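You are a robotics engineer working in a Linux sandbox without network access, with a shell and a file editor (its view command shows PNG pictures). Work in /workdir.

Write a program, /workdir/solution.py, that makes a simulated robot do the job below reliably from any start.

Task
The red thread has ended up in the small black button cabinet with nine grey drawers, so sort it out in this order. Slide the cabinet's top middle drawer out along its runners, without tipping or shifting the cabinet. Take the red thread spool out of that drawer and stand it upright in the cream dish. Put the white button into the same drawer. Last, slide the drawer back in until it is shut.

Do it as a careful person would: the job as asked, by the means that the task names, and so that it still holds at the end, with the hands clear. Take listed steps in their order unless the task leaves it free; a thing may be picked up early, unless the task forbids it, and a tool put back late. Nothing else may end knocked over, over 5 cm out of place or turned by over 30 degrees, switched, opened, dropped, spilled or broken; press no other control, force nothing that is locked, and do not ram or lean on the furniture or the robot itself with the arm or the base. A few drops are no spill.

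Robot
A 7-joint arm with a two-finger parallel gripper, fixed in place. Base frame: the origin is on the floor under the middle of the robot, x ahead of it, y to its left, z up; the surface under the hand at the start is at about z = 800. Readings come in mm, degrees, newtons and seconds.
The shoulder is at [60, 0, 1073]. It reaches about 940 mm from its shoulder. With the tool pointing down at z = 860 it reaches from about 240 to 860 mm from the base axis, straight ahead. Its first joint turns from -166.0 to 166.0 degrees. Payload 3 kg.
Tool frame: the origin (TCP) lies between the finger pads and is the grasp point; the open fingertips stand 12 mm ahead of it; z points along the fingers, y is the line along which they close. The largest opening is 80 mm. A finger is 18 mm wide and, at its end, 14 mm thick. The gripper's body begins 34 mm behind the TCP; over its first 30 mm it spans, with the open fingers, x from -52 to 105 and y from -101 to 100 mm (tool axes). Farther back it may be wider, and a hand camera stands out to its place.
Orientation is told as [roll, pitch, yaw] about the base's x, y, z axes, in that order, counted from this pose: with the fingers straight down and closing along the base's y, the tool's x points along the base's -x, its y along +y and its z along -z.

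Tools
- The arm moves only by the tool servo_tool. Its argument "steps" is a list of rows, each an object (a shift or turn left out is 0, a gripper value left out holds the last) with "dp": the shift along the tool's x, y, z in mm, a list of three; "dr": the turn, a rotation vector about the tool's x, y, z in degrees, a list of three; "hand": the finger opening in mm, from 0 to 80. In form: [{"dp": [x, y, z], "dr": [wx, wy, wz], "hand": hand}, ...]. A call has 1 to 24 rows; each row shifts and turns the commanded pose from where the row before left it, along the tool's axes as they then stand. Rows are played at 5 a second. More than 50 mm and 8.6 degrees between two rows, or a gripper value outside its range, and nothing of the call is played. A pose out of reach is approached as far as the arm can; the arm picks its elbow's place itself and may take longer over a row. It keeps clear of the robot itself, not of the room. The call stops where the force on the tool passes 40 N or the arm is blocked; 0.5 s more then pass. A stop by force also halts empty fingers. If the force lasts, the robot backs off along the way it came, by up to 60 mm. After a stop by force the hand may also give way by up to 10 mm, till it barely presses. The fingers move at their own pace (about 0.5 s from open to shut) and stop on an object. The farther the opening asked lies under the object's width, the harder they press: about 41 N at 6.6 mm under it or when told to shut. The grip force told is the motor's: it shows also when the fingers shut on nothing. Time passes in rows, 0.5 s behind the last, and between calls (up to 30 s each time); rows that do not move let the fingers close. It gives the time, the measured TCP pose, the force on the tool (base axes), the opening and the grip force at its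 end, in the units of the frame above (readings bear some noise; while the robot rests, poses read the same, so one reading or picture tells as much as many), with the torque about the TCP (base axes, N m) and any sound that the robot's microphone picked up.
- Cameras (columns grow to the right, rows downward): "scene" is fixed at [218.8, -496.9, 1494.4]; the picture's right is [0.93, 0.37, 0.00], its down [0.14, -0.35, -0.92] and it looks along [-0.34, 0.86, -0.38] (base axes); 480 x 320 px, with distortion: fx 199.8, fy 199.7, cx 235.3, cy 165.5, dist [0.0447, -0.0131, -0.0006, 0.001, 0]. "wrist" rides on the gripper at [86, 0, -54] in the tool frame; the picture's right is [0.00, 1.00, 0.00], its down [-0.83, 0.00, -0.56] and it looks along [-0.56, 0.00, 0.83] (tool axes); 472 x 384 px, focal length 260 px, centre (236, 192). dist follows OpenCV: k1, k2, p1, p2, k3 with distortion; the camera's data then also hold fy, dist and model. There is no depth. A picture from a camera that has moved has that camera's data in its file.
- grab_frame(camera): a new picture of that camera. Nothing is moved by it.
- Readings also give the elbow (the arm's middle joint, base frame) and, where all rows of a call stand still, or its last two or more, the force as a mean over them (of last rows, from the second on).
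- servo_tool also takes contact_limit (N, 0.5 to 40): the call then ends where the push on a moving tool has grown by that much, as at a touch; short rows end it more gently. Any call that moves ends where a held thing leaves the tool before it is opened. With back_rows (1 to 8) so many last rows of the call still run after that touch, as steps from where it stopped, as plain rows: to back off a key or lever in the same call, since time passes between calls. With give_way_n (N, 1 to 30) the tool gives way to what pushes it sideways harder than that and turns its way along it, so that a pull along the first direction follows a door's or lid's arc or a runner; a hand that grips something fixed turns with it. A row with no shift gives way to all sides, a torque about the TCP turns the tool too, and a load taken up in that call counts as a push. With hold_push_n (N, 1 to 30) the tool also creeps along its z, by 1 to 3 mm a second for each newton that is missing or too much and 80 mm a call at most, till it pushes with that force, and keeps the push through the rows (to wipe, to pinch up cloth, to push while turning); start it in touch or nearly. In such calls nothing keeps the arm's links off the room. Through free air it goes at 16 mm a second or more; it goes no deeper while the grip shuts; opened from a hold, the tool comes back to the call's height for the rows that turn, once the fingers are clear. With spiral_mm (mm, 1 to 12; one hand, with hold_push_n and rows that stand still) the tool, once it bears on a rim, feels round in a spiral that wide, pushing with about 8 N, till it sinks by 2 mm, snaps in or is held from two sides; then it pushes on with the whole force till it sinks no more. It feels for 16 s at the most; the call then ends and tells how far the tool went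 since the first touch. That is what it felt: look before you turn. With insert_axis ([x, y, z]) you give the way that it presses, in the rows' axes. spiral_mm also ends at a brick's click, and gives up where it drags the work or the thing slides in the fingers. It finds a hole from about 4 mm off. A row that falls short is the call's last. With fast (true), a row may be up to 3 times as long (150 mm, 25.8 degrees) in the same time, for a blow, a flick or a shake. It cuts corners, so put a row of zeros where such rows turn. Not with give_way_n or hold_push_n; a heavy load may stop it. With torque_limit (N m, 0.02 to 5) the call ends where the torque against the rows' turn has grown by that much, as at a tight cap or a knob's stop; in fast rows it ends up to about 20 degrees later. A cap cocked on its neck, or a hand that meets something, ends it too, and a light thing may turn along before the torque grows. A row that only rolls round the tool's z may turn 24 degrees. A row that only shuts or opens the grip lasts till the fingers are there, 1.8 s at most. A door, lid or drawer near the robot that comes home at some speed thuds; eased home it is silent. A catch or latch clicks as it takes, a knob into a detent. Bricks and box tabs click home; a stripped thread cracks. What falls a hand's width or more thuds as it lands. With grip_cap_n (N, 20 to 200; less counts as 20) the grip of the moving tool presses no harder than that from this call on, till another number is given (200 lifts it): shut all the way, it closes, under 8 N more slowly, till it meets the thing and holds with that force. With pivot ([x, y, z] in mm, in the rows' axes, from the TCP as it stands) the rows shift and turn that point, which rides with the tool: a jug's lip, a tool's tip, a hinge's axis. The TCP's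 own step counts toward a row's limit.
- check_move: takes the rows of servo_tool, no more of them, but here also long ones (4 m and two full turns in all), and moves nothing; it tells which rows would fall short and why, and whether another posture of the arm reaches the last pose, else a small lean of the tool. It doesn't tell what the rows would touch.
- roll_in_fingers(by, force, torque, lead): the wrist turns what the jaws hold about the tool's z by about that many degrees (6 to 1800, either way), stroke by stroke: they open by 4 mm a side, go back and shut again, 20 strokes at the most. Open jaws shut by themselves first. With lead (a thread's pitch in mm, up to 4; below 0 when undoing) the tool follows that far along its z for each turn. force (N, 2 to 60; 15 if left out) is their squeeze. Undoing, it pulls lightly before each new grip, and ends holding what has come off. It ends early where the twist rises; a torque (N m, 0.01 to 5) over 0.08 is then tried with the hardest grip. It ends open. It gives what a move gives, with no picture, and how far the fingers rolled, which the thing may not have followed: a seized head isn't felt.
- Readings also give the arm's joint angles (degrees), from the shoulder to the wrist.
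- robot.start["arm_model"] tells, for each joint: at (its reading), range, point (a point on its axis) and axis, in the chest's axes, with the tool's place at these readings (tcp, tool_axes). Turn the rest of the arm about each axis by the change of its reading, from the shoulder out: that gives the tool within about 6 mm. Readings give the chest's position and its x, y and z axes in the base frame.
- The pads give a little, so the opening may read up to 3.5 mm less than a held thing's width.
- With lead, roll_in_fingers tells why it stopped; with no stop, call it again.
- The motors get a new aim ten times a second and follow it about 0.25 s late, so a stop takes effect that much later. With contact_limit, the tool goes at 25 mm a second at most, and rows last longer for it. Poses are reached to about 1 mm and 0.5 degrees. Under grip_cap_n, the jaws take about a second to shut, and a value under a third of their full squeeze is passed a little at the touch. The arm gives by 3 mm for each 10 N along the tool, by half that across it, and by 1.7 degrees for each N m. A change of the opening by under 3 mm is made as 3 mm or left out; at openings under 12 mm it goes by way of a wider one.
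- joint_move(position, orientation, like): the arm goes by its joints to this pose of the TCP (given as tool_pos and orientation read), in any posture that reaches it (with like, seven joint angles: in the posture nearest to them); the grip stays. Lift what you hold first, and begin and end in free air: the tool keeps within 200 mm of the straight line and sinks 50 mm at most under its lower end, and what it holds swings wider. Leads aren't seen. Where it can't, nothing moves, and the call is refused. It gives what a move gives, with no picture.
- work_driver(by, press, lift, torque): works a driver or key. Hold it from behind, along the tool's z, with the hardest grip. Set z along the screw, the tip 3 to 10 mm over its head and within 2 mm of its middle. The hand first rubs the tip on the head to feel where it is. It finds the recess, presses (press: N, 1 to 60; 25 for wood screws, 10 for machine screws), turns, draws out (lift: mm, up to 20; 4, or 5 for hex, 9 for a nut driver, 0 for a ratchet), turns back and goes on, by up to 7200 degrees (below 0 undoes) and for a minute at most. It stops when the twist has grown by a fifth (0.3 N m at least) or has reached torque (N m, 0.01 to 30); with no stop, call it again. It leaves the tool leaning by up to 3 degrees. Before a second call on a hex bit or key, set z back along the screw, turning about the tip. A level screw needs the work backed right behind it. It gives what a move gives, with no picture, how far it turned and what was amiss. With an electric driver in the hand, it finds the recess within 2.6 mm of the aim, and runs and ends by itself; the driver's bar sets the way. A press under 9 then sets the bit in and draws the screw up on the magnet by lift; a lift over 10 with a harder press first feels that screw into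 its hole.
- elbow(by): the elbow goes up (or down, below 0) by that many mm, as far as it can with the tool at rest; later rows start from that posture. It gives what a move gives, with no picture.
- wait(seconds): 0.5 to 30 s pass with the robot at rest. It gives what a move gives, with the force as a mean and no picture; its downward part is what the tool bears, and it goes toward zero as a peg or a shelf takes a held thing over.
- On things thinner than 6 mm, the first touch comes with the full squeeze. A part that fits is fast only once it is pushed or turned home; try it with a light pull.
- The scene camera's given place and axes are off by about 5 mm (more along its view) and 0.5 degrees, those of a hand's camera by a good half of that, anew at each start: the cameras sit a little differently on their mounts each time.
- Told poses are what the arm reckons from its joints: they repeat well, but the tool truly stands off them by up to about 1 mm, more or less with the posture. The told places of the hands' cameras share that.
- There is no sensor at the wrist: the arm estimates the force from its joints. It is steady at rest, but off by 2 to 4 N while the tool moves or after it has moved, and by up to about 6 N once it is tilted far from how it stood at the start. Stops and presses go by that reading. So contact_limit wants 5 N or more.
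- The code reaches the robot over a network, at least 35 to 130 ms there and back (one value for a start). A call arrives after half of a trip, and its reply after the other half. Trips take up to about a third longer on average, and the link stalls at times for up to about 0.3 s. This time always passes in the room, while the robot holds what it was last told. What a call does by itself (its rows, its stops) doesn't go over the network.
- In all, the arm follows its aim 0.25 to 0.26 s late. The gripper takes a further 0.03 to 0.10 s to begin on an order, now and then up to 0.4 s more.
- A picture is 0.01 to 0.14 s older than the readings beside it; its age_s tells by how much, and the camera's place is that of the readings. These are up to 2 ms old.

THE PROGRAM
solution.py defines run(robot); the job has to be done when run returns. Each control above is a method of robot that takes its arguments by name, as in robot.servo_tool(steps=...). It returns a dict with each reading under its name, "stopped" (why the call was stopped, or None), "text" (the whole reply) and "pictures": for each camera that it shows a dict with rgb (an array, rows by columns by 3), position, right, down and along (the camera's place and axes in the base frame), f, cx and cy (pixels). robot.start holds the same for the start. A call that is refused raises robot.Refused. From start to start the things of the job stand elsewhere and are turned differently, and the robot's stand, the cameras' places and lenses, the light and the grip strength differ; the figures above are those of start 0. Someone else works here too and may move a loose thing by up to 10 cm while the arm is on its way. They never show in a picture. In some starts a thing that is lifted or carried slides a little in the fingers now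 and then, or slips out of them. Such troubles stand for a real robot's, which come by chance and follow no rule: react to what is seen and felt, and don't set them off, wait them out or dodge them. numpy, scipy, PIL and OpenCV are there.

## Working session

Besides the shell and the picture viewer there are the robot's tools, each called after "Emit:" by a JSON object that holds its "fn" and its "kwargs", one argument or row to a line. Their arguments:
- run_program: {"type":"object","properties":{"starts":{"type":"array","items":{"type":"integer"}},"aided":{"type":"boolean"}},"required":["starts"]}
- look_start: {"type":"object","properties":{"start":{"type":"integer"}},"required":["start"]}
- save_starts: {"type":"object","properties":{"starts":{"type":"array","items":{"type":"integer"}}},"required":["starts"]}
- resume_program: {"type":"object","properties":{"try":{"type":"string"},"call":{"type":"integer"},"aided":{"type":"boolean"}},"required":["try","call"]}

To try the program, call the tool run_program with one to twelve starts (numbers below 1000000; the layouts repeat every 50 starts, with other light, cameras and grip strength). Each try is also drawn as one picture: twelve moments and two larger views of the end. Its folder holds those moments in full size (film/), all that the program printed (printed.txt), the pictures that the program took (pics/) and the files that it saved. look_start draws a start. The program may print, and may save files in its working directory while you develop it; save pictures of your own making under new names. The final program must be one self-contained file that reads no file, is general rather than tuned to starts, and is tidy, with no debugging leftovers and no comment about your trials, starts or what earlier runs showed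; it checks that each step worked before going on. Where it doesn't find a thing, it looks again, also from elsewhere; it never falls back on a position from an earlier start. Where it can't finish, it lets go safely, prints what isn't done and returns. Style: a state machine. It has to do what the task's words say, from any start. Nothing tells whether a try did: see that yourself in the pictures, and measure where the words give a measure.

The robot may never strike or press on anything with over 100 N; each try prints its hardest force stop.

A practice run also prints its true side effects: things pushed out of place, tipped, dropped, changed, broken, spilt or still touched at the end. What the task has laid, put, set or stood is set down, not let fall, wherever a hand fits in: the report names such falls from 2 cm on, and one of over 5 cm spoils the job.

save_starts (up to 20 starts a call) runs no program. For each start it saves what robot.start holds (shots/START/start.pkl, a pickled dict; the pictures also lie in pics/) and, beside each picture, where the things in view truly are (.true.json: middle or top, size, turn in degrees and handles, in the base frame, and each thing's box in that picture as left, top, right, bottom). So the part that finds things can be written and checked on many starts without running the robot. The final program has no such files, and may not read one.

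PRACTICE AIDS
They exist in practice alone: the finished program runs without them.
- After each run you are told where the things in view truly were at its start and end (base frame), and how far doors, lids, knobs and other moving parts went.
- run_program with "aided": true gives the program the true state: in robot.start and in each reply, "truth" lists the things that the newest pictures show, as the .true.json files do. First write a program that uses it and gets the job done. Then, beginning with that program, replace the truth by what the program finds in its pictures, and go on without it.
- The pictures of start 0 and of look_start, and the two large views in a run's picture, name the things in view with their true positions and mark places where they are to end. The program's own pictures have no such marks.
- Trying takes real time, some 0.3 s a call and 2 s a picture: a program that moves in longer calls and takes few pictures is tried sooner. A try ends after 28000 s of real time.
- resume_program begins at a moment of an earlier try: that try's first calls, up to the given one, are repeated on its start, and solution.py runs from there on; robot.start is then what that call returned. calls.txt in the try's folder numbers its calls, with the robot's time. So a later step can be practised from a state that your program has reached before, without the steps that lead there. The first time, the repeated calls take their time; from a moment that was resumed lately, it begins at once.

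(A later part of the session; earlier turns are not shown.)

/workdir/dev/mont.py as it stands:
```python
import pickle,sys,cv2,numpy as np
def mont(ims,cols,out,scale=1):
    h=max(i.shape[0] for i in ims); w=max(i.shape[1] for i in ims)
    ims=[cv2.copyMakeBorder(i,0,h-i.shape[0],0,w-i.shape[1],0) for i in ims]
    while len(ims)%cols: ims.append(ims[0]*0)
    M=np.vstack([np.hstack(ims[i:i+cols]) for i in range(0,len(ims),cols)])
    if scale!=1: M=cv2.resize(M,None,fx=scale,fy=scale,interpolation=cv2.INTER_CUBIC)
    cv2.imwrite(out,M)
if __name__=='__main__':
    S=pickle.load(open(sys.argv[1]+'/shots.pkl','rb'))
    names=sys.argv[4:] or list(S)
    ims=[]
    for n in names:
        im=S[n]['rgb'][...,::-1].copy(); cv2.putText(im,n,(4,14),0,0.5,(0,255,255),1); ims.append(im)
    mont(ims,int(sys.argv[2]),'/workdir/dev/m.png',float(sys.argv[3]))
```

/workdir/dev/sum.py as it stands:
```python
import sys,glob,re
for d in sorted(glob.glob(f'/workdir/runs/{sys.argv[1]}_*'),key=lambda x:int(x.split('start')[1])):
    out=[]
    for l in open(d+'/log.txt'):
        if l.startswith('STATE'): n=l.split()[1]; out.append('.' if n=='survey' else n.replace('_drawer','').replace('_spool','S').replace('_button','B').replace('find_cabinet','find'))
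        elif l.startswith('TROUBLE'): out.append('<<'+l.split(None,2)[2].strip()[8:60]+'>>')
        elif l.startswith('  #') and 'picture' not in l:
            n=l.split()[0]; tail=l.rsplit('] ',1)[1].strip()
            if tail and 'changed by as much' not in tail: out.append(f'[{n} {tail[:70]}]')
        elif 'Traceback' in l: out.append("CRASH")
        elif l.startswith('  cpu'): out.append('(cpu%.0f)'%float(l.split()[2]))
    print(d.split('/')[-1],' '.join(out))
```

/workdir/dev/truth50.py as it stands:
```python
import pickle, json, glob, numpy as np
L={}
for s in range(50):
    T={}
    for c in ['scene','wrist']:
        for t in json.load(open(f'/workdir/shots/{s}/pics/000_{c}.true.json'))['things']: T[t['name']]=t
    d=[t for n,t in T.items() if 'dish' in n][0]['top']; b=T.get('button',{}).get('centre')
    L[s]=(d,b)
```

```bash
cd /workdir; python3 dev/sum.py 022; for s in 38 40; do echo == $s; sed -n '/SABOTAGE/,$p' runs/022_start$s/log.txt | cut -c1-200 | head -36; done
```

```text
022_start38 find . pull spread . takeS standS <<'sabotage')>> . pick_lyingS <<'the fingers met something on their way in')>> . pickS <<'the spool has moved')>> . pickS <<'the spool has moved')>> . pickS <<'the spool has moved')>> . pick_lyingS <<'the fingers met something on their way in')>> . pick_lyingS <<'the fingers met something on their way in')>> . pick_lyingS <<'the fingers met something on their way in')>> give_up
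022_start39 find . pickB parkB . pull spread . takeS standS parkS <<'sabotage')>> . pick_lyingS standS parkS . pick_lyingS standS parkS . pick_lyingS standS parkS . pick_lyingS standS parkS . pick_lyingS standS parkS . pick_lyingS standS parkS . pick_lyingS standS parkS . pick_lyingS give_up parkS
022_start40 find . pull spread . takeS standS <<'sabotage')>> . find . pick_lyingS <<'the fingers met something on their way in')>> . pick_lyingS <<'the fingers met something on their way in')>> . pick_lyingS <<'the fingers met something on their way in')>> . pick_lyingS <<'the fingers met something on their way in')>> give_up
022_start41 find . pickB parkB [#20 stopped in row 1: the held thing left the tool; the commanded pose is ] . pull spread . takeS standS parkS [#59 heard: thud, thud] <<'sabotage')>> . <<'the spool was not found')>> . <<'the spool was not found')>> . <<'the spool was not found')>> . <<'the spool was not found')>> give_up
== 38
SABOTAGE
  #35 servo 51.8 [340.6, 523.6, 893.6] [0, 0, 84] F [-0.8, -0.1, 0.1] op 16.8 q [63, 22, -2, 118, 1, 41, -23] 
  #36 servo 53.5 [340.9, 523.8, 861.0] [0, -36, 84] F [0.9, -1.4, -0.2] op 16.8 q [17, 34, 48, 134, 33, -13, -65] 
  #37 servo 54.5 [341.0, 523.8, 860.6] [0, -36, 84] F [0.7, -1.6, -0.1] op 43.6 q [17, 34, 48, 134, 32, -13, -65] 
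  #38 servo 55.8 [337.3, 494.4, 901.1] [0, -36, 84] F [0.4, 0.1, -1.2] op 43.6 q [6, 26, 58, 141, 32, -10, -63] 
  #39 servo 56.9 [337.4, 494.3, 901.0] [0, -36, 84] F [0.8, -0.3, -0.9] op 0.0 q [6, 26, 58, 141, 32, -10, -63] 
TROUBLE stand_spool Trouble('sabotage')
STATE survey
  #40 servo 58.8 [274.3, 511.1, 1149.2] [0, 8, 89] F [-0.2, 0.0, -0.5] op 79.9 q [31, 4, 38, 102, -5, 82, -18] 
  #41 picture d=109.3 spool[348, 505, 829]t61 button[149, 512, 802] button[278, 693, 968] dish[341, 532, 813] cab[280, 776, 920]y-91.0t0 button[500, 470, 802]
  SEEN cab [278.3, 698.4, 800.3, -1.1] d 110.25 dish [340.4, 533.3, 806.8] [65.3, -163.8, 6.5] button [147.9, 514.4, 802.3] [-126.8, -186.5, 2.0] spool [346.9, 514.3, 820.8] [1.0, 0.2, 0.0] baskets [[
STATE pick_lying_spool
  #42 servo 62.0 [386.0, 524.9, 1130.1] [0, 0, 14] F [-0.9, 0.1, -1.4] op 43.9 q [31, 12, 30, 96, -6, 73, 48] 
  #43 servo 63.5 [385.3, 525.5, 972.1] [0, 15, 14] F [-1.2, -0.1, -0.3] op 43.9 q [31, 27, 29, 99, -2, 68, 45] 
  #44 servo 64.5 [362.8, 519.3, 885.5] [0, 15, 14] F [1.3, 1.1, 0.1] op 43.9 q [32, 31, 27, 106, -4, 56, 46] 
  #45 picture d=109.3 spool[348, 505, 829]t61 dish[341, 532, 813] button[500, 470, 802] cab[280, 776, 920]y-91.0t0
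  #46 servo 65.5 [356.4, 517.7, 860.8] [0, 15, 14] F [0.2, 2.7, 0.6] op 43.9 q [33, 33, 27, 108, -5, 53, 46] 
  #47 servo 66.7 [357.0, 517.6, 860.6] [0, 15, 14] F [0.9, 1.1, 1.5] op 43.9 q [33, 33, 27, 108, -5, 53, 46] stopped in row 1: the force on the tool changed by as much as was asked; the commanded pos
  #48 servo 68.3 [356.7, 517.6, 860.5] [0, 15, 14] F [1.2, 0.7, 1.2] op 43.9 q [33, 33, 27, 108, -5, 53, 46] stopped in row 4: the force on the tool changed by as much as was asked; the commanded pos
  #49 servo 69.3 [362.6, 518.3, 885.3] [0, 15, 14] F [1.6, 0.6, -0.8] op 43.9 q [32, 31, 27, 107, -4, 56, 46] 
TROUBLE pick_lying_spool Trouble('the fingers met something on their way in')
STATE survey
  #50 servo 70.5 [385.9, 524.3, 972.3] [0, 15, 14] F [0.1, -0.4, -2.3] op 79.9 q [31, 26, 28, 99, -2, 68, 44] 
  #51 servo 72.0 [385.6, 524.5, 1130.0] [0, 0, 14] F [-0.3, -1.2, -0.9] op 79.9 q [32, 12, 28, 96, -6, 73, 48] 
  #52 servo 74.7 [274.9, 514.1, 1150.1] [0, 8, 89] F [0.4, -0.5, -0.7] op 79.9 q [33, 5, 37, 100, -6, 83, -18] 
  #53 picture d=109.3 spool[349, 505, 829]t61 button[149, 512, 802] button[278, 693, 968] dish[341, 532, 813] cab[280, 776, 920]y-91.0t0 button[500, 470, 802]
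  SEEN cab [279.1, 696.7, 800.2, -1.1] d 110.5 dish [340.7, 531.8, 806.7] [64.9, -163.7, 6.5] button [148.5, 513.3, 802.2] [-126.9, -186.0, 2.0] spool [347.4, 485.1, 828.2] [0.0, 0.0, 1.0] baskets [[[
STATE pick_spool
  #54 servo 77.3 [336.7, 473.5, 890.4] [0, -15, 49] F [0.3, -0.7, 0.3] op 43.9 q [34, 14, 23, 137, -26, 17, 31] 
  #55 picture d=109.3 spool[349, 505, 829]t61 dish[341, 532, 813] button[500, 470, 802] cab[280, 776, 920]y-91.0t0
TROUBLE pick_spool Trouble('the spool has moved')
STATE survey
  #56 servo 79.5 [275.4, 511.8, 1150.8] [0, 8, 89] F [-1.7, 0.4, -1.2] op 79.9 q [31, 5, 39, 101, -6, 83, -18] 
  #57 picture d=109.3 spool[349, 505, 829]t61 button[149, 512, 802] button[278, 693, 968] dish[341, 532, 813] cab[280, 776, 920]y-91.0t0 button[500, 470, 802]
  SEEN cab [278.9, 696.9, 799.3, -1.2] d 110.0 dish [340.7, 531.9, 805.8] [65.1, -163.8, 6.5] button [148.3, 513.2, 801.3] [-126.9, -186.4, 2.0] spool [347.7, 484.9, 827.3] [0.0, 0.0, 1.0] baskets [[[
STATE pick_spool
== 40
SABOTAGE
  #35 servo 50.0 [284.6, 456.4, 894.3] [0, 0, -30] F [0.2, 1.2, -0.2] op 16.6 q [51, 10, 13, 136, -4, 34, 96] 
  #36 servo 51.8 [285.8, 455.8, 862.2] [1, -36, -30] F [0.1, 1.0, 0.3] op 16.6 q [126, 30, -53, 131, -17, 40, 118] 
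  #37 servo 52.8 [285.2, 456.4, 862.1] [0, -36, -30] F [0.4, 1.1, 0.7] op 43.7 q [126, 30, -53, 131, -17, 41, 118] 
  #38 servo 54.0 [260.8, 469.3, 901.5] [0, -36, -30] F [3.5, -3.2, -4.2] op 43.7 q [136, 29, -62, 129, -12, 47, 115] 
  #39 servo 55.1 [259.9, 469.4, 902.2] [0, -36, -30] F [3.4, -2.6, -3.4] op 0.0 q [136, 29, -61, 129, -12, 47, 115] 
TROUBLE stand_spool Trouble('sabotage')
STATE survey
  #40 servo 59.0 [234.2, 458.2, 1151.2] [0, 8, 90] F [-1.0, 0.4, -3.1] op 79.9 q [142, -20, -63, 114, -19, 84, -6] 
  #41 joint 62.1 [234.0, 457.5, 1150.4] [0, 8, 90] F [0.5, -0.7, -0.5] op 79.9 q [58, -8, 12, 115, -1, 81, -21] 
  #42 picture d=92.7 spool[260, 467, 821]t90 button[169, 384, 802] button[168, 671, 968] dish[281, 468, 813] cab[185, 729, 920]y-107.0t0 button[450, 420, 802]
  SEEN cab [232.6, 642.5, 800.5, 0.3] d 107.71 dish [282.7, 465.2, 806.9] [49.1, -177.5, 6.3] button [170.4, 381.2, 802.4] [-63.6, -260.9, 1.8] spool None baskets [[[185.0, -172.0, -22.0], [372.0, 100
STATE find_cabinet
  #43 joint 63.6 [214.7, 372.2, 1290.5] [0, 0, 85] F [-0.9, 1.6, -0.2] op 79.9 q [66, -26, 1, 113, 1, 93, -18] 
  #44 picture d=92.7 spool[260, 467, 821]t90 button[169, 384, 802] button[168, 671, 968]
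STATE survey
  #45 servo 67.0 [109.7, 473.1, 1148.1] [0, 8, 72] F [-0.2, 0.9, -1.0] op 79.9 q [67, -10, 15, 117, 4, 81, 8] 
  #46 picture d=92.7 spool[260, 467, 821]t90 button[169, 384, 802] button[168, 671, 968] cab[185, 729, 920]y-107.0t0 dish[281, 468, 813]
  SEEN cab [163.2, 650.8, 799.4, -17.1] d 92.25 dish [282.1, 465.8, 805.9] [168.0, -141.9, 6.5] button [170.3, 381.6, 801.4] [86.0, -255.2, 2.0] spool [261.7, 465.4, 819.9] [-0.5, 0.9, 0.0] baskets [[
STATE pick_lying_spool
  #47 servo 69.3 [263.4, 463.7, 885.8] [0, 0, 119] F [-0.2, 0.7, -0.7] op 44.0 q [58, 11, 8, 136, -3, 33, -51] 
  #48 picture d=92.7 spool[260, 467, 821]t90 button[169, 384, 802] dish[281, 468, 813] cab[185, 729, 920]y-107.0t0
  #49 servo 70.2 [263.2, 464.3, 861.3] [0, 0, 119] F [-0.4, -0.9, 0.0] op 44.0 q [62, 14, 5, 136, -2, 30, -51] 
  #50 servo 72.0 [263.2, 464.4, 838.2] [0, 0, 119] F [-3.1, -0.4, 1.6] op 44.0 q [61, 17, 5, 136, -3, 27, -50] stopped in row 4: the force on the tool changed by as much as was asked; the commanded po
  #51 servo 73.8 [262.9, 464.2, 838.1] [0, 0, 119] F [-0.9, 0.6, 2.6] op 44.0 q [61, 17, 5, 136, -3, 27, -50] stopped in row 6: the force on the tool changed by as much as was asked; the commanded pos
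  #52 servo 74.9 [261.9, 465.0, 886.7] [0, 0, 119] F [0.0, 1.1, -2.0] op 44.0 q [60, 10, 6, 136, -2, 33, -51] 
TROUBLE pick_lying_spool Trouble('the fingers met something on their way in')
STATE survey
  #53 servo 76.9 [107.9, 473.8, 1148.9] [0, 8, 73] F [-0.2, -0.1, -1.2] op 79.9 q [66, -11, 16, 117, 4, 81, 8] 
  #54 picture d=92.7 spool[260, 467, 821]t90 button[169, 384, 802] button[168, 671, 968] cab[185, 729, 920]y-107.0t0 dish[281, 468, 813]
  SEEN cab [163.0, 649.7, 800.3, -17.1] d 92.0 dish [281.6, 465.1, 806.8] [167.5, -141.7, 6.5] button [170.3, 381.2, 802.3] [85.8, -254.6, 2.0] spool [261.1, 464.6, 820.8] [-0.5, 0.9, 0.0] baskets [[[
STATE pick_lying_spool
  #55 servo 79.3 [261.3, 464.5, 886.6] [0, 0, 121] F [-1.3, 0.7, 0.2] op 44.0 q [61, 10, 5, 136, -1, 34, -53] 
  #56 picture d=92.7 spool[260, 467, 821]t90 button[169, 384, 802] dish[281, 468, 813] cab[185, 729, 920]y-107.0t0
  #57 servo 80.1 [260.7, 464.9, 861.5] [0, 0, 120] F [-0.6, -0.5, 1.0] op 44.0 q [61, 14, 5, 136, -2, 30, -52] 
  #58 servo 82.0 [260.8, 464.9, 838.4] [0, 0, 120] F [0.4, 0.7, 2.1] op 44.0 q [61, 17, 5, 136, -3, 27, -52] stopped in row 4: the force on the tool changed by as much as was asked; the commanded pos
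```

```bash
cd /workdir; sed -n '/STATE pick_button/,/STATE pull_drawer/p' runs/022_start41/log.txt | cut -c1-250; echo; sed -n '/SABOTAGE/,$p' runs/022_start39/log.txt | cut -c1-230 | sed -n '7,60p'
```

```text
STATE pick_button
  #6 servo 10.4 [314.0, 615.4, 871.3] [0, -20, 100] F [0.0, -0.8, 1.1] op 33.9 q [57, 30, 10, 113, 16, 21, -49] 
  #7 picture d=0.0 button[311, 634, 802] dish[247, 532, 813] cab[280, 775, 920]y-90.0t0
  #8 servo 11.4 [312.4, 626.1, 847.2] [0, -20, 100] F [-0.6, -0.1, 0.5] op 33.9 q [58, 35, 10, 111, 16, 19, -48] 
  #9 servo 13.0 [311.2, 634.3, 823.7] [0, -20, 100] F [0.2, 2.0, 2.4] op 33.9 q [58, 38, 10, 108, 15, 18, -48] 
  #10 servo 14.0 [311.0, 634.3, 819.4] [0, -20, 100] F [0.6, 2.0, 2.0] op 33.9 q [58, 39, 10, 108, 15, 17, -48] 
  #11 servo 16.9 [311.2, 634.1, 814.8] [0, -20, 100] F [0.3, 0.0, 3.2] op 33.9 q [58, 40, 10, 108, 15, 17, -48] stopped in row 11: the force on the tool changed by as much as was asked; the commanded po
  #12 servo 18.4 [311.1, 634.0, 814.8] [0, -20, 100] F [0.1, 0.9, 2.3] op 33.9 q [58, 40, 11, 108, 15, 17, -48] stopped in row 4: the force on the tool changed by as much as was asked; the commanded pos
  #13 servo 19.2 [311.1, 634.2, 814.8] [0, -20, 100] F [0.2, 1.0, 2.7] op 33.9 q [58, 40, 11, 108, 15, 17, -48] 
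  #14 servo 20.3 [311.1, 634.2, 814.8] [0, -20, 100] F [0.2, 1.0, 2.1] op 20.3 q [58, 40, 11, 108, 15, 17, -48] 
  #15 servo 21.1 [311.1, 634.3, 821.0] [0, -20, 100] F [-0.5, 1.1, -0.2] op 20.3 q [58, 39, 10, 108, 15, 17, -48] 
  #16 servo 22.3 [313.5, 615.7, 873.2] [0, -20, 100] F [-0.6, 1.1, 0.2] op 20.3 q [56, 30, 11, 114, 15, 21, -48] 
STATE park_button
  #17 servo 24.0 [339.6, 459.3, 870.5] [0, -20, 60] F [-1.6, 0.3, 1.5] op 20.3 q [68, 15, -6, 142, 18, 3, -16] 
  #18 servo 25.0 [346.0, 469.6, 845.5] [0, -20, 60] F [0.8, 0.7, 0.6] op 20.3 q [65, 20, -3, 139, 19, 1, -17] 
  #19 servo 26.6 [350.2, 476.5, 822.1] [0, -20, 60] F [0.0, 1.2, 0.9] op 0.0 q [62, 25, -1, 137, 19, -1, -18] 
  #20 servo 27.1 [350.2, 476.5, 822.2] [0, -20, 60] F [0.0, 1.2, 0.9] op 0.0 q [62, 25, -1, 137, 19, -1, -18] stopped in row 1: the held thing left the tool; the commanded pose is now the measured one
  #21 servo 28.9 [350.8, 475.6, 818.7] [0, -20, 60] F [-0.6, 3.0, 1.5] op 0.0 q [62, 25, 0, 136, 19, -2, -18] 
  #22 servo 29.7 [350.8, 475.6, 818.7] [0, -20, 60] F [-0.5, 3.1, 1.3] op 0.0 q [62, 25, 0, 136, 19, -2, -18] 
  #23 servo 31.2 [350.8, 475.7, 818.7] [0, -20, 60] F [-1.0, 3.1, 1.6] op 0.0 q [62, 25, 0, 136, 19, -2, -18] stopped in row 4: the force on the tool changed by as much as was asked; the commanded pos
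  #24 servo 32.7 [350.8, 475.7, 818.7] [0, -20, 60] F [0.0, 2.0, 1.2] op 0.0 q [62, 25, 0, 136, 19, -2, -18] stopped in row 4: the force on the tool changed by as much as was asked; the commanded pos
  #25 servo 33.7 [350.8, 475.6, 818.6] [0, -20, 60] F [-0.1, 1.7, 1.2] op 33.9 q [62, 25, 0, 136, 19, -2, -18] 
  #26 servo 35.0 [339.9, 458.1, 874.2] [0, -20, 60] F [0.0, 2.1, 0.3] op 33.9 q [68, 14, -7, 142, 16, 4, -15] 
STATE survey
  #27 servo 37.0 [279.0, 508.9, 1151.3] [0, 8, 90] F [-1.6, 2.9, -0.5] op 80.1 q [75, 3, -8, 101, -3, 83, -22] 
  #28 picture d=0.0 spool[280, 745, 988]t0 button[346, 479, 802] dish[247, 532, 813] cab[280, 775, 920]y-90.0t0 button[500, 470, 802]
  SEEN cab [279.8, 694.5, 800.9, -0.3] d 0.4 dish [246.2, 531.5, 807.4] [-32.8, -163.1, 6.5] button [345.4, 478.0, 802.9] [66.7, -216.2, 2.0] spool None baskets [[[186.0, -170.0, -22.0], [372.0, 120.0, 135.0]]]
STATE pull_drawer

TROUBLE park_spool Trouble('sabotage')
STATE survey
  #59 servo 89.9 [276.8, 410.3, 1150.2] [0, 8, 90] F [-1.7, 0.0, 0.3] op 79.9 q [136, -30, -60, 118, -27, 87, -5] 
  #60 joint 93.0 [278.9, 408.6, 1149.9] [0, 8, 90] F [-2.0, 0.0, 0.2] op 79.9 q [54, -13, 9, 120, -2, 80, -27] 
  #61 picture d=107.2 spool[264, 342, 814]t90 button[193, 437, 802] button[280, 591, 968] dish[330, 431, 813] cab[280, 674, 920]y-91.0t0 button[500, 370, 802]
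  SEEN cab [281.5, 595.1, 800.4, -0.5] d 108.36 dish [331.8, 431.4, 806.9] [51.7, -163.2, 6.5] button [194.6, 438.5, 802.4] [-85.7, -157.3, 2.0] spool [265.0, 343.5, 814.4] [0.1, 1.0, 0.0] baskets [[[188.0, -172.0, -22.0], [372.0,
STATE pick_lying_spool
  #62 servo 95.7 [265.1, 343.7, 881.3] [0, 0, 86] F [-1.9, -0.8, 0.7] op 43.9 q [51, -3, 8, 156, 1, 27, -28] 
  #63 picture d=107.2 spool[264, 342, 814]t90 button[193, 437, 802] dish[330, 431, 813] cab[280, 674, 920]y-91.0t0
  #64 servo 96.7 [264.6, 344.1, 856.0] [0, 0, 86] F [-2.0, -0.1, 1.7] op 43.9 q [51, 1, 8, 156, 0, 23, -27] 
  #65 servo 98.7 [264.6, 343.8, 821.2] [0, 0, 86] F [-1.6, -0.6, 0.7] op 43.9 q [51, 8, 8, 156, -4, 16, -25] 
  #66 servo 100.3 [264.5, 343.8, 821.3] [0, 0, 86] F [-1.8, -0.7, 0.7] op 15.6 q [51, 8, 8, 156, -4, 16, -25] 
  #67 servo 101.1 [264.5, 343.8, 827.3] [0, 0, 86] F [-1.2, 0.9, -1.5] op 15.6 q [50, 7, 8, 156, -3, 17, -25] 
  #68 servo 102.3 [264.1, 344.3, 882.2] [0, 0, 86] F [-2.5, -0.5, -0.6] op 15.6 q [50, -3, 10, 156, 1, 27, -28] 
STATE stand_spool
STATE park_spool
  #69 servo 103.7 [229.3, 397.1, 882.1] [0, 0, 64] F [-0.2, -0.1, -0.8] op 15.6 q [53, 1, 14, 150, 0, 28, 2] 
  #70 servo 104.5 [228.9, 396.8, 854.6] [0, 0, 64] F [-0.7, -1.0, 2.0] op 15.6 q [53, 6, 14, 151, -3, 24, 4] 
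  #71 servo 106.1 [229.2, 396.6, 830.2] [0, 0, 64] F [0.1, 0.5, 1.2] op 15.6 q [53, 10, 13, 150, -6, 20, 7] 
  #72 servo 107.1 [229.2, 396.8, 825.9] [0, 0, 64] F [-0.7, -0.6, 1.7] op 15.6 q [53, 11, 12, 150, -6, 19, 7] 
  #73 servo 109.8 [229.2, 396.7, 821.1] [0, 0, 64] F [-0.6, 1.6, 1.6] op 15.6 q [53, 12, 12, 150, -7, 18, 8] stopped in row 10: the force on the tool changed by as much as was asked; the commanded po
  #74 servo 111.2 [229.2, 396.6, 821.2] [0, 0, 64] F [0.1, 2.4, 0.6] op 15.6 q [53, 12, 12, 150, -7, 18, 8] stopped in row 4: the force on the tool changed by as much as was asked; the commanded pos
  #75 servo 112.3 [229.2, 396.7, 821.1] [0, 0, 64] F [-0.1, 2.3, 0.8] op 40.5 q [53, 12, 12, 150, -7, 18, 8] 
  #76 servo 113.5 [229.3, 396.1, 881.9] [0, 0, 64] F [-1.0, 0.1, 1.5] op 40.5 q [52, 1, 15, 151, 0, 28, 2] 
STATE survey
  #77 servo 114.6 [229.5, 397.1, 971.1] [0, 0, 64] F [-1.8, -1.4, 1.3] op 79.9 q [52, -12, 15, 148, 5, 44, -1] 
  #78 servo 116.2 [280.2, 411.1, 1150.3] [0, 8, 90] F [-2.8, -0.7, 0.0] op 79.9 q [51, -12, 12, 119, -1, 80, -28] 
  #79 picture d=107.2 spool[234, 392, 814]t90 button[193, 437, 802] button[280, 591, 968] dish[330, 431, 813] cab[280, 674, 920]y-91.0t0 button[500, 370, 802]
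  SEEN cab [282.1, 595.0, 800.7, -0.4] d 108.24 dish [332.5, 431.3, 807.2] [51.5, -163.3, 6.5] button [195.2, 438.2, 802.7] [-85.8, -157.4, 2.0] spool [236.5, 392.4, 814.7] [0.4, 0.9, 0.0] baskets [[[188.0, -180.0, -22.0], [300.0,
STATE pick_lying_spool
  #80 servo 118.5 [236.6, 392.8, 971.7] [0, 0, 63] F [-2.3, -0.8, 0.9] op 43.9 q [49, -12, 17, 148, 5, 44, -1] 
  #81 servo 119.7 [236.7, 392.4, 880.7] [0, 0, 63] F [-2.5, -0.8, 1.5] op 43.9 q [48, 1, 18, 151, -1, 28, 3] 
  #82 picture d=107.2 spool[234, 392, 814]t90 button[193, 437, 802] dish[330, 431, 813] cab[280, 674, 920]y-91.0t0
  #83 servo 120.7 [236.8, 392.5, 855.5] [0, 0, 63] F [-2.0, 0.9, 3.2] op 43.9 q [48, 6, 17, 151, -4, 24, 6] 
  #84 servo 122.8 [236.4, 392.9, 821.3] [0, 0, 63] F [-2.4, 0.7, 1.6] op 43.9 q [52, 12, 12, 150, -8, 19, 8] 
  #85 servo 123.8 [236.6, 392.3, 821.0] [0, 0, 63] F [-1.8, 0.3, 1.3] op 15.6 q [52, 12, 12, 150, -8, 19, 8] 
  #86 servo 124.6 [236.7, 392.2, 826.7] [0, 0, 63] F [-2.9, -0.8, 0.0] op 15.6 q [52, 11, 13, 150, -7, 19, 8] 
  #87 servo 125.9 [236.3, 392.2, 882.3] [0, 0, 63] F [-2.1, -1.9, 0.7] op 15.6 q [50, 1, 15, 151, -1, 28, 3] 
STATE stand_spool
STATE park_spool
  #88 servo 127.0 [170.8, 394.9, 880.3] [0, 0, 74] F [-2.5, 0.1, 0.6] op 15.6 q [54, -2, 20, 154, 1, 27, -1] 
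  #89 servo 127.8 [170.4, 395.8, 852.7] [0, 0, 75] F [-2.1, -1.2, 1.5] op 15.6 q [54, 4, 20, 154, -3, 22, 2] 
  #90 servo 129.4 [170.7, 395.8, 828.6] [0, 0, 75] F [-0.5, -0.8, -0.9] op 15.6 q [54, 8, 18, 154, -8, 18, 6] 
  #91 servo 130.5 [170.5, 395.8, 824.8] [0, 0, 75] F [-1.0, 2.0, 0.1] op 15.6 q [55, 9, 18, 154, -9, 18, 6] 
  #92 servo 132.9 [170.8, 395.5, 821.2] [0, 0, 75] F [-1.4, -1.1, 0.3] op 15.6 q [55, 10, 17, 154, -10, 17, 7] stopped in row 9: the force on the tool changed by as much as was asked; the commanded pos
  #93 servo 134.4 [170.8, 395.5, 821.2] [0, 0, 75] F [-2.6, -0.6, 0.6] op 15.6 q [55, 10, 17, 154, -10, 17, 7] stopped in row 4: the force on the tool changed by as much as was asked; the commanded pos
  #94 servo 135.4 [170.8, 395.5, 821.2] [0, 0, 75] F [-1.8, -0.3, 0.6] op 39.8 q [55, 10, 17, 154, -10, 17, 7] 
  #95 servo 136.8 [170.5, 395.7, 881.5] [0, 0, 75] F [-1.0, -0.2, -0.1] op 39.8 q [53, -2, 21, 154, 1, 28, -1] 
STATE survey
  #96 servo 138.9 [280.4, 410.0, 1150.8] [0, 8, 90] F [-2.9, -1.7, -0.2] op 79.6 q [48, -13, 14, 119, -1, 80, -28] 
  #97 picture d=107.2 spool[171, 394, 814]t90 button[193, 437, 802] button[280, 591, 968] dish[330, 431, 813] cab[280, 674, 920]y-91.0t0 button[500, 370, 802]
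  SEEN cab [281.7, 594.8, 800.7, -0.5] d 108.09 dish [332.1, 431.2, 807.2] [51.8, -163.2, 6.5] button [195.0, 438.1, 802.7] [-85.3, -157.5, 2.0] spool [172.9, 394.5, 814.7] [0.3, 1.0, 0.0] baskets [[[188.0, -172.0, -22.0], [372.0,
STATE pick_lying_spool
  #98 servo 141.6 [172.5, 394.9, 881.1] [0, 0, 73] F [-0.9, -1.3, 2.6] op 43.9 q [50, -2, 24, 154, 1, 28, 0] 
```

```bash
cd /workdir; cat dev/t21.py; echo ------; cat dev/t13.py | head -70; cat dev/rec.py
```

```text
exec(open('/workdir/dev/t13.py').read().split("if __name__=='__main__':\n  for s in")[0])
rng=np.random.default_rng(1)
for s in map(int,sys.argv[1:]):
    a,sc=fake(s); cab=sc.cabinet
    g=grid(np.arange(-140,150,20),np.arange(-240,-39,20),(0,)); sc.spots=np.c_[cab.world(g),np.full(len(g),50)]
    if sc.button is not None: sc.spots=sc.spots[np.linalg.norm(sc.spots[:,:3]-sc.button,axis=1)>50]
    J=Job.__new__(Job); J.arm=a; J.scene=sc; J.held_button=None
    for k in range(3):
        J.held_spool=None
        while True:
            c=cab.world((rng.uniform(-150,150),rng.uniform(-260,-45),14))
            if np.linalg.norm((c-sc.dish)[:2])>80: break
        if k==2: c=sc.dish+14*EZ
        ang=rng.uniform(0,180); sc.spool=Spool(c,turn('z',ang)[:,0]); t0=time.time()
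        o=f'{s} {cab.local(c)[:2].round()} a{ang:.0f}: '
        def gs(pose,way,axis):
            global o
            o+=desc(J.planner(44,spool=None),(pose,way))
            J.held_spool=Spool((c-pose.point)@pose.tool,axis@pose.tool)
        J.grip_spool=gs
        if J.pick_lying_spool()==J.stand_spool:
            sc.spool=None
            hold=standing_hold(J.held_spool); o+=f' -> {hold.tilt:.0f} '
            P=J.planner(40); spots=J.free_spots(cab.world((0,-205,0)))
            if abs(hold.tilt)<70:
                r=P.landing(P.poses([hold],spots+UPRIGHT)); o+=desc(P,r)
        print(o,f'{time.time()-t0:.0f}s',flush=True)
------
exec(open('/workdir/dev/rec.py').read()); exec(open('/workdir/dev/truth50.py').read())
class FakeArm: pass
def fake(s):
    st=pickle.load(open(f'/workdir/shots/{s}/start.pkl','rb'))
    a=FakeArm(); a.linkage=Linkage(st); cab=truecab(s)
    a.pose=Pose(cab.world((0,-185,350)),aim(90,-8))
    az=bearing(a.pose.point-a.linkage.points[0]); q=vec(az,-25,0,120,0,90,az-90)
    for p in between(a.linkage.frames(q)[2],a.pose,20,5): q=a.linkage.step(q,p)
    a.joints=q
    d,b=L[s]
    sc=Scene(cab,110,vec(d[0],d[1],806.5),None if b is None else vec(*b),None,None,[((185,-185,0),(600,100,135))])
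    return a,sc


def endq(a,way):
    q=a.joints
    for s,e in zip([a.pose]+way,way):
        for p in between(s,e,20,5): q=a.linkage.step(q,p)
    return q
def desc(P,r):
    if not r: return 'NONE'
    pose,way=r; q=endq(P.arm,way+[pose])
    return f"h{(bearing(pose.tool[:,1]))%360-180:.0f} t{np.degrees(np.arcsin(pose.tool[2,0]))*-1+0.01:.0f} room {P.room(pose,True):.0f} arm {P.gap(*P.arm.linkage.forearm(q)):.0f} n{len(way)} q456 {q[3:6].round().astype(int)}"
if __name__=='__main__':
  for s in map(int,sys.argv[1:] or range(50)):
    a,sc=fake(s); cab=sc.cabinet; o=f'{s:2d} dish {cab.local(sc.dish)[:2].round()} '
    t0=time.time()
    pts=[sc.dish+21.5*EZ]+[sc.dish+21.5*EZ+10*turn('z',k)@EX for k in (-90,-135,-45,180,0)]
    for needs,(tilt,g) in [((12,7),(0,vec(0,0,11.5)))]+list(itertools.product([(12,),(7,),(3,)],[(15,None),(25,None),(35,None)])):
        R=aim(0,tilt); 
        if g is None: g=vec(0,0,3.5)-1.5*EZ@R
        P=Planner(a,sc,40,spool_outline(Spool(g,EZ@R))); r=P.landing(P.poses([Hold(tilt,g)],pts),needs)
        if r: break
    o+=desc(P,r)+f' {time.time()-t0:.1f}s'
    if sc.button is not None:
        o+=f' | b {cab.local(sc.button)[:2].round()}'
        for d in (110,0):
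            t0=time.time()
            s2=replace(sc,button=None,drawer=d,spool=Spool(sc.dish+21.5*EZ,EZ) if d else None)
            for op,offs in ((34,(0,)),(60,(-13,13)),(80,(-24,24))):
                P=Planner(a,s2,op); r=P.landing(P.poses([Hold(t,vec(6.5*np.sign(t),y,10.3)) for t in (0,15,20,24,28,31,-15,-30) for y in offs],[sc.button]),(12,7) if d else NEEDS)
                if r or d: break
            if r: break
        o+=f' d{d} op{op}: '+desc(P,r)+f' {time.time()-t0:.1f}s'
    print(o,flush=True)
import pickle,glob,sys,time,json,os
sys.path.insert(0,'/workdir/dev')
_src=''.join(open(f).read() for f in sorted(glob.glob('/workdir/dev/src/[a-g]_*.py')))
exec(_src)
from mont import mont
def load(d):
    out=[]
    with open(d+'/rec.pkl','rb') as f:
        while True:
            try: out.append(pickle.load(f))
            except EOFError: break
    return out
def rot_of(o): return turn('xyz',o)@FINGERS_DOWN
def rview(d,m=np.zeros(3)): return View(d['picture'],np.array(d['tool_pos']),rot_of(d['orientation']),d['opening'],m)
def startview(s,m=np.zeros(3)):
    d=pickle.load(open(f'/workdir/shots/{s}/start.pkl','rb'))
    return View(d['pictures']['wrist'],np.array(d['tool_pos']),rot_of(d['orientation']),d['opening'],m)
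def shotview(c,m=np.zeros(3)): return View(c,c['tool_pos'],c['R'],c['opening'],m)
def draw(v,edges=None,scale=2,col=(0,255,0),im=None,tag=None):
    if im is None: im=cv2.resize(v.rgb[...,::-1].astype(np.uint8),None,fx=scale,fy=scale,interpolation=cv2.INTER_CUBIC)
    if edges is not None:
        edges=np.asarray(edges,float)
        for p in v.project(edges[:,0] if edges.ndim==3 else edges.reshape(-1,3)):
            if np.abs(p).max()<3000: cv2.circle(im,tuple(((p+0.5)*scale*16-8).astype(int)),14,col,-1,cv2.LINE_AA,4)
    if tag: cv2.putText(im,str(tag),(4,14),0,0.5,(0,255,255),1)
    return im
def truecab(s):
    for c in ['scene','wrist']:
        for t in json.load(open(f'/workdir/shots/{s%50}/pics/000_{c}.true.json'))['things']:
            if 'top centre' in t['name']:
                if 'handles' in t: return Cabinet(t['handles'][0][0],t['handles'][0][1]+22,800,0)
                r=Cabinet(t['top'][0],t['top'][1]-57,800,0)
    return r
def runviews(d):
    s=int(d.split('start')[1]); R=[r for r in load(d) if 'picture' in r]
    es=[find_mount_error(rview(r)) for r in R[:4]]; m=np.median([e for e in es if e is not None],0)
    return s,R,[rview(r,m) for r in R]
```

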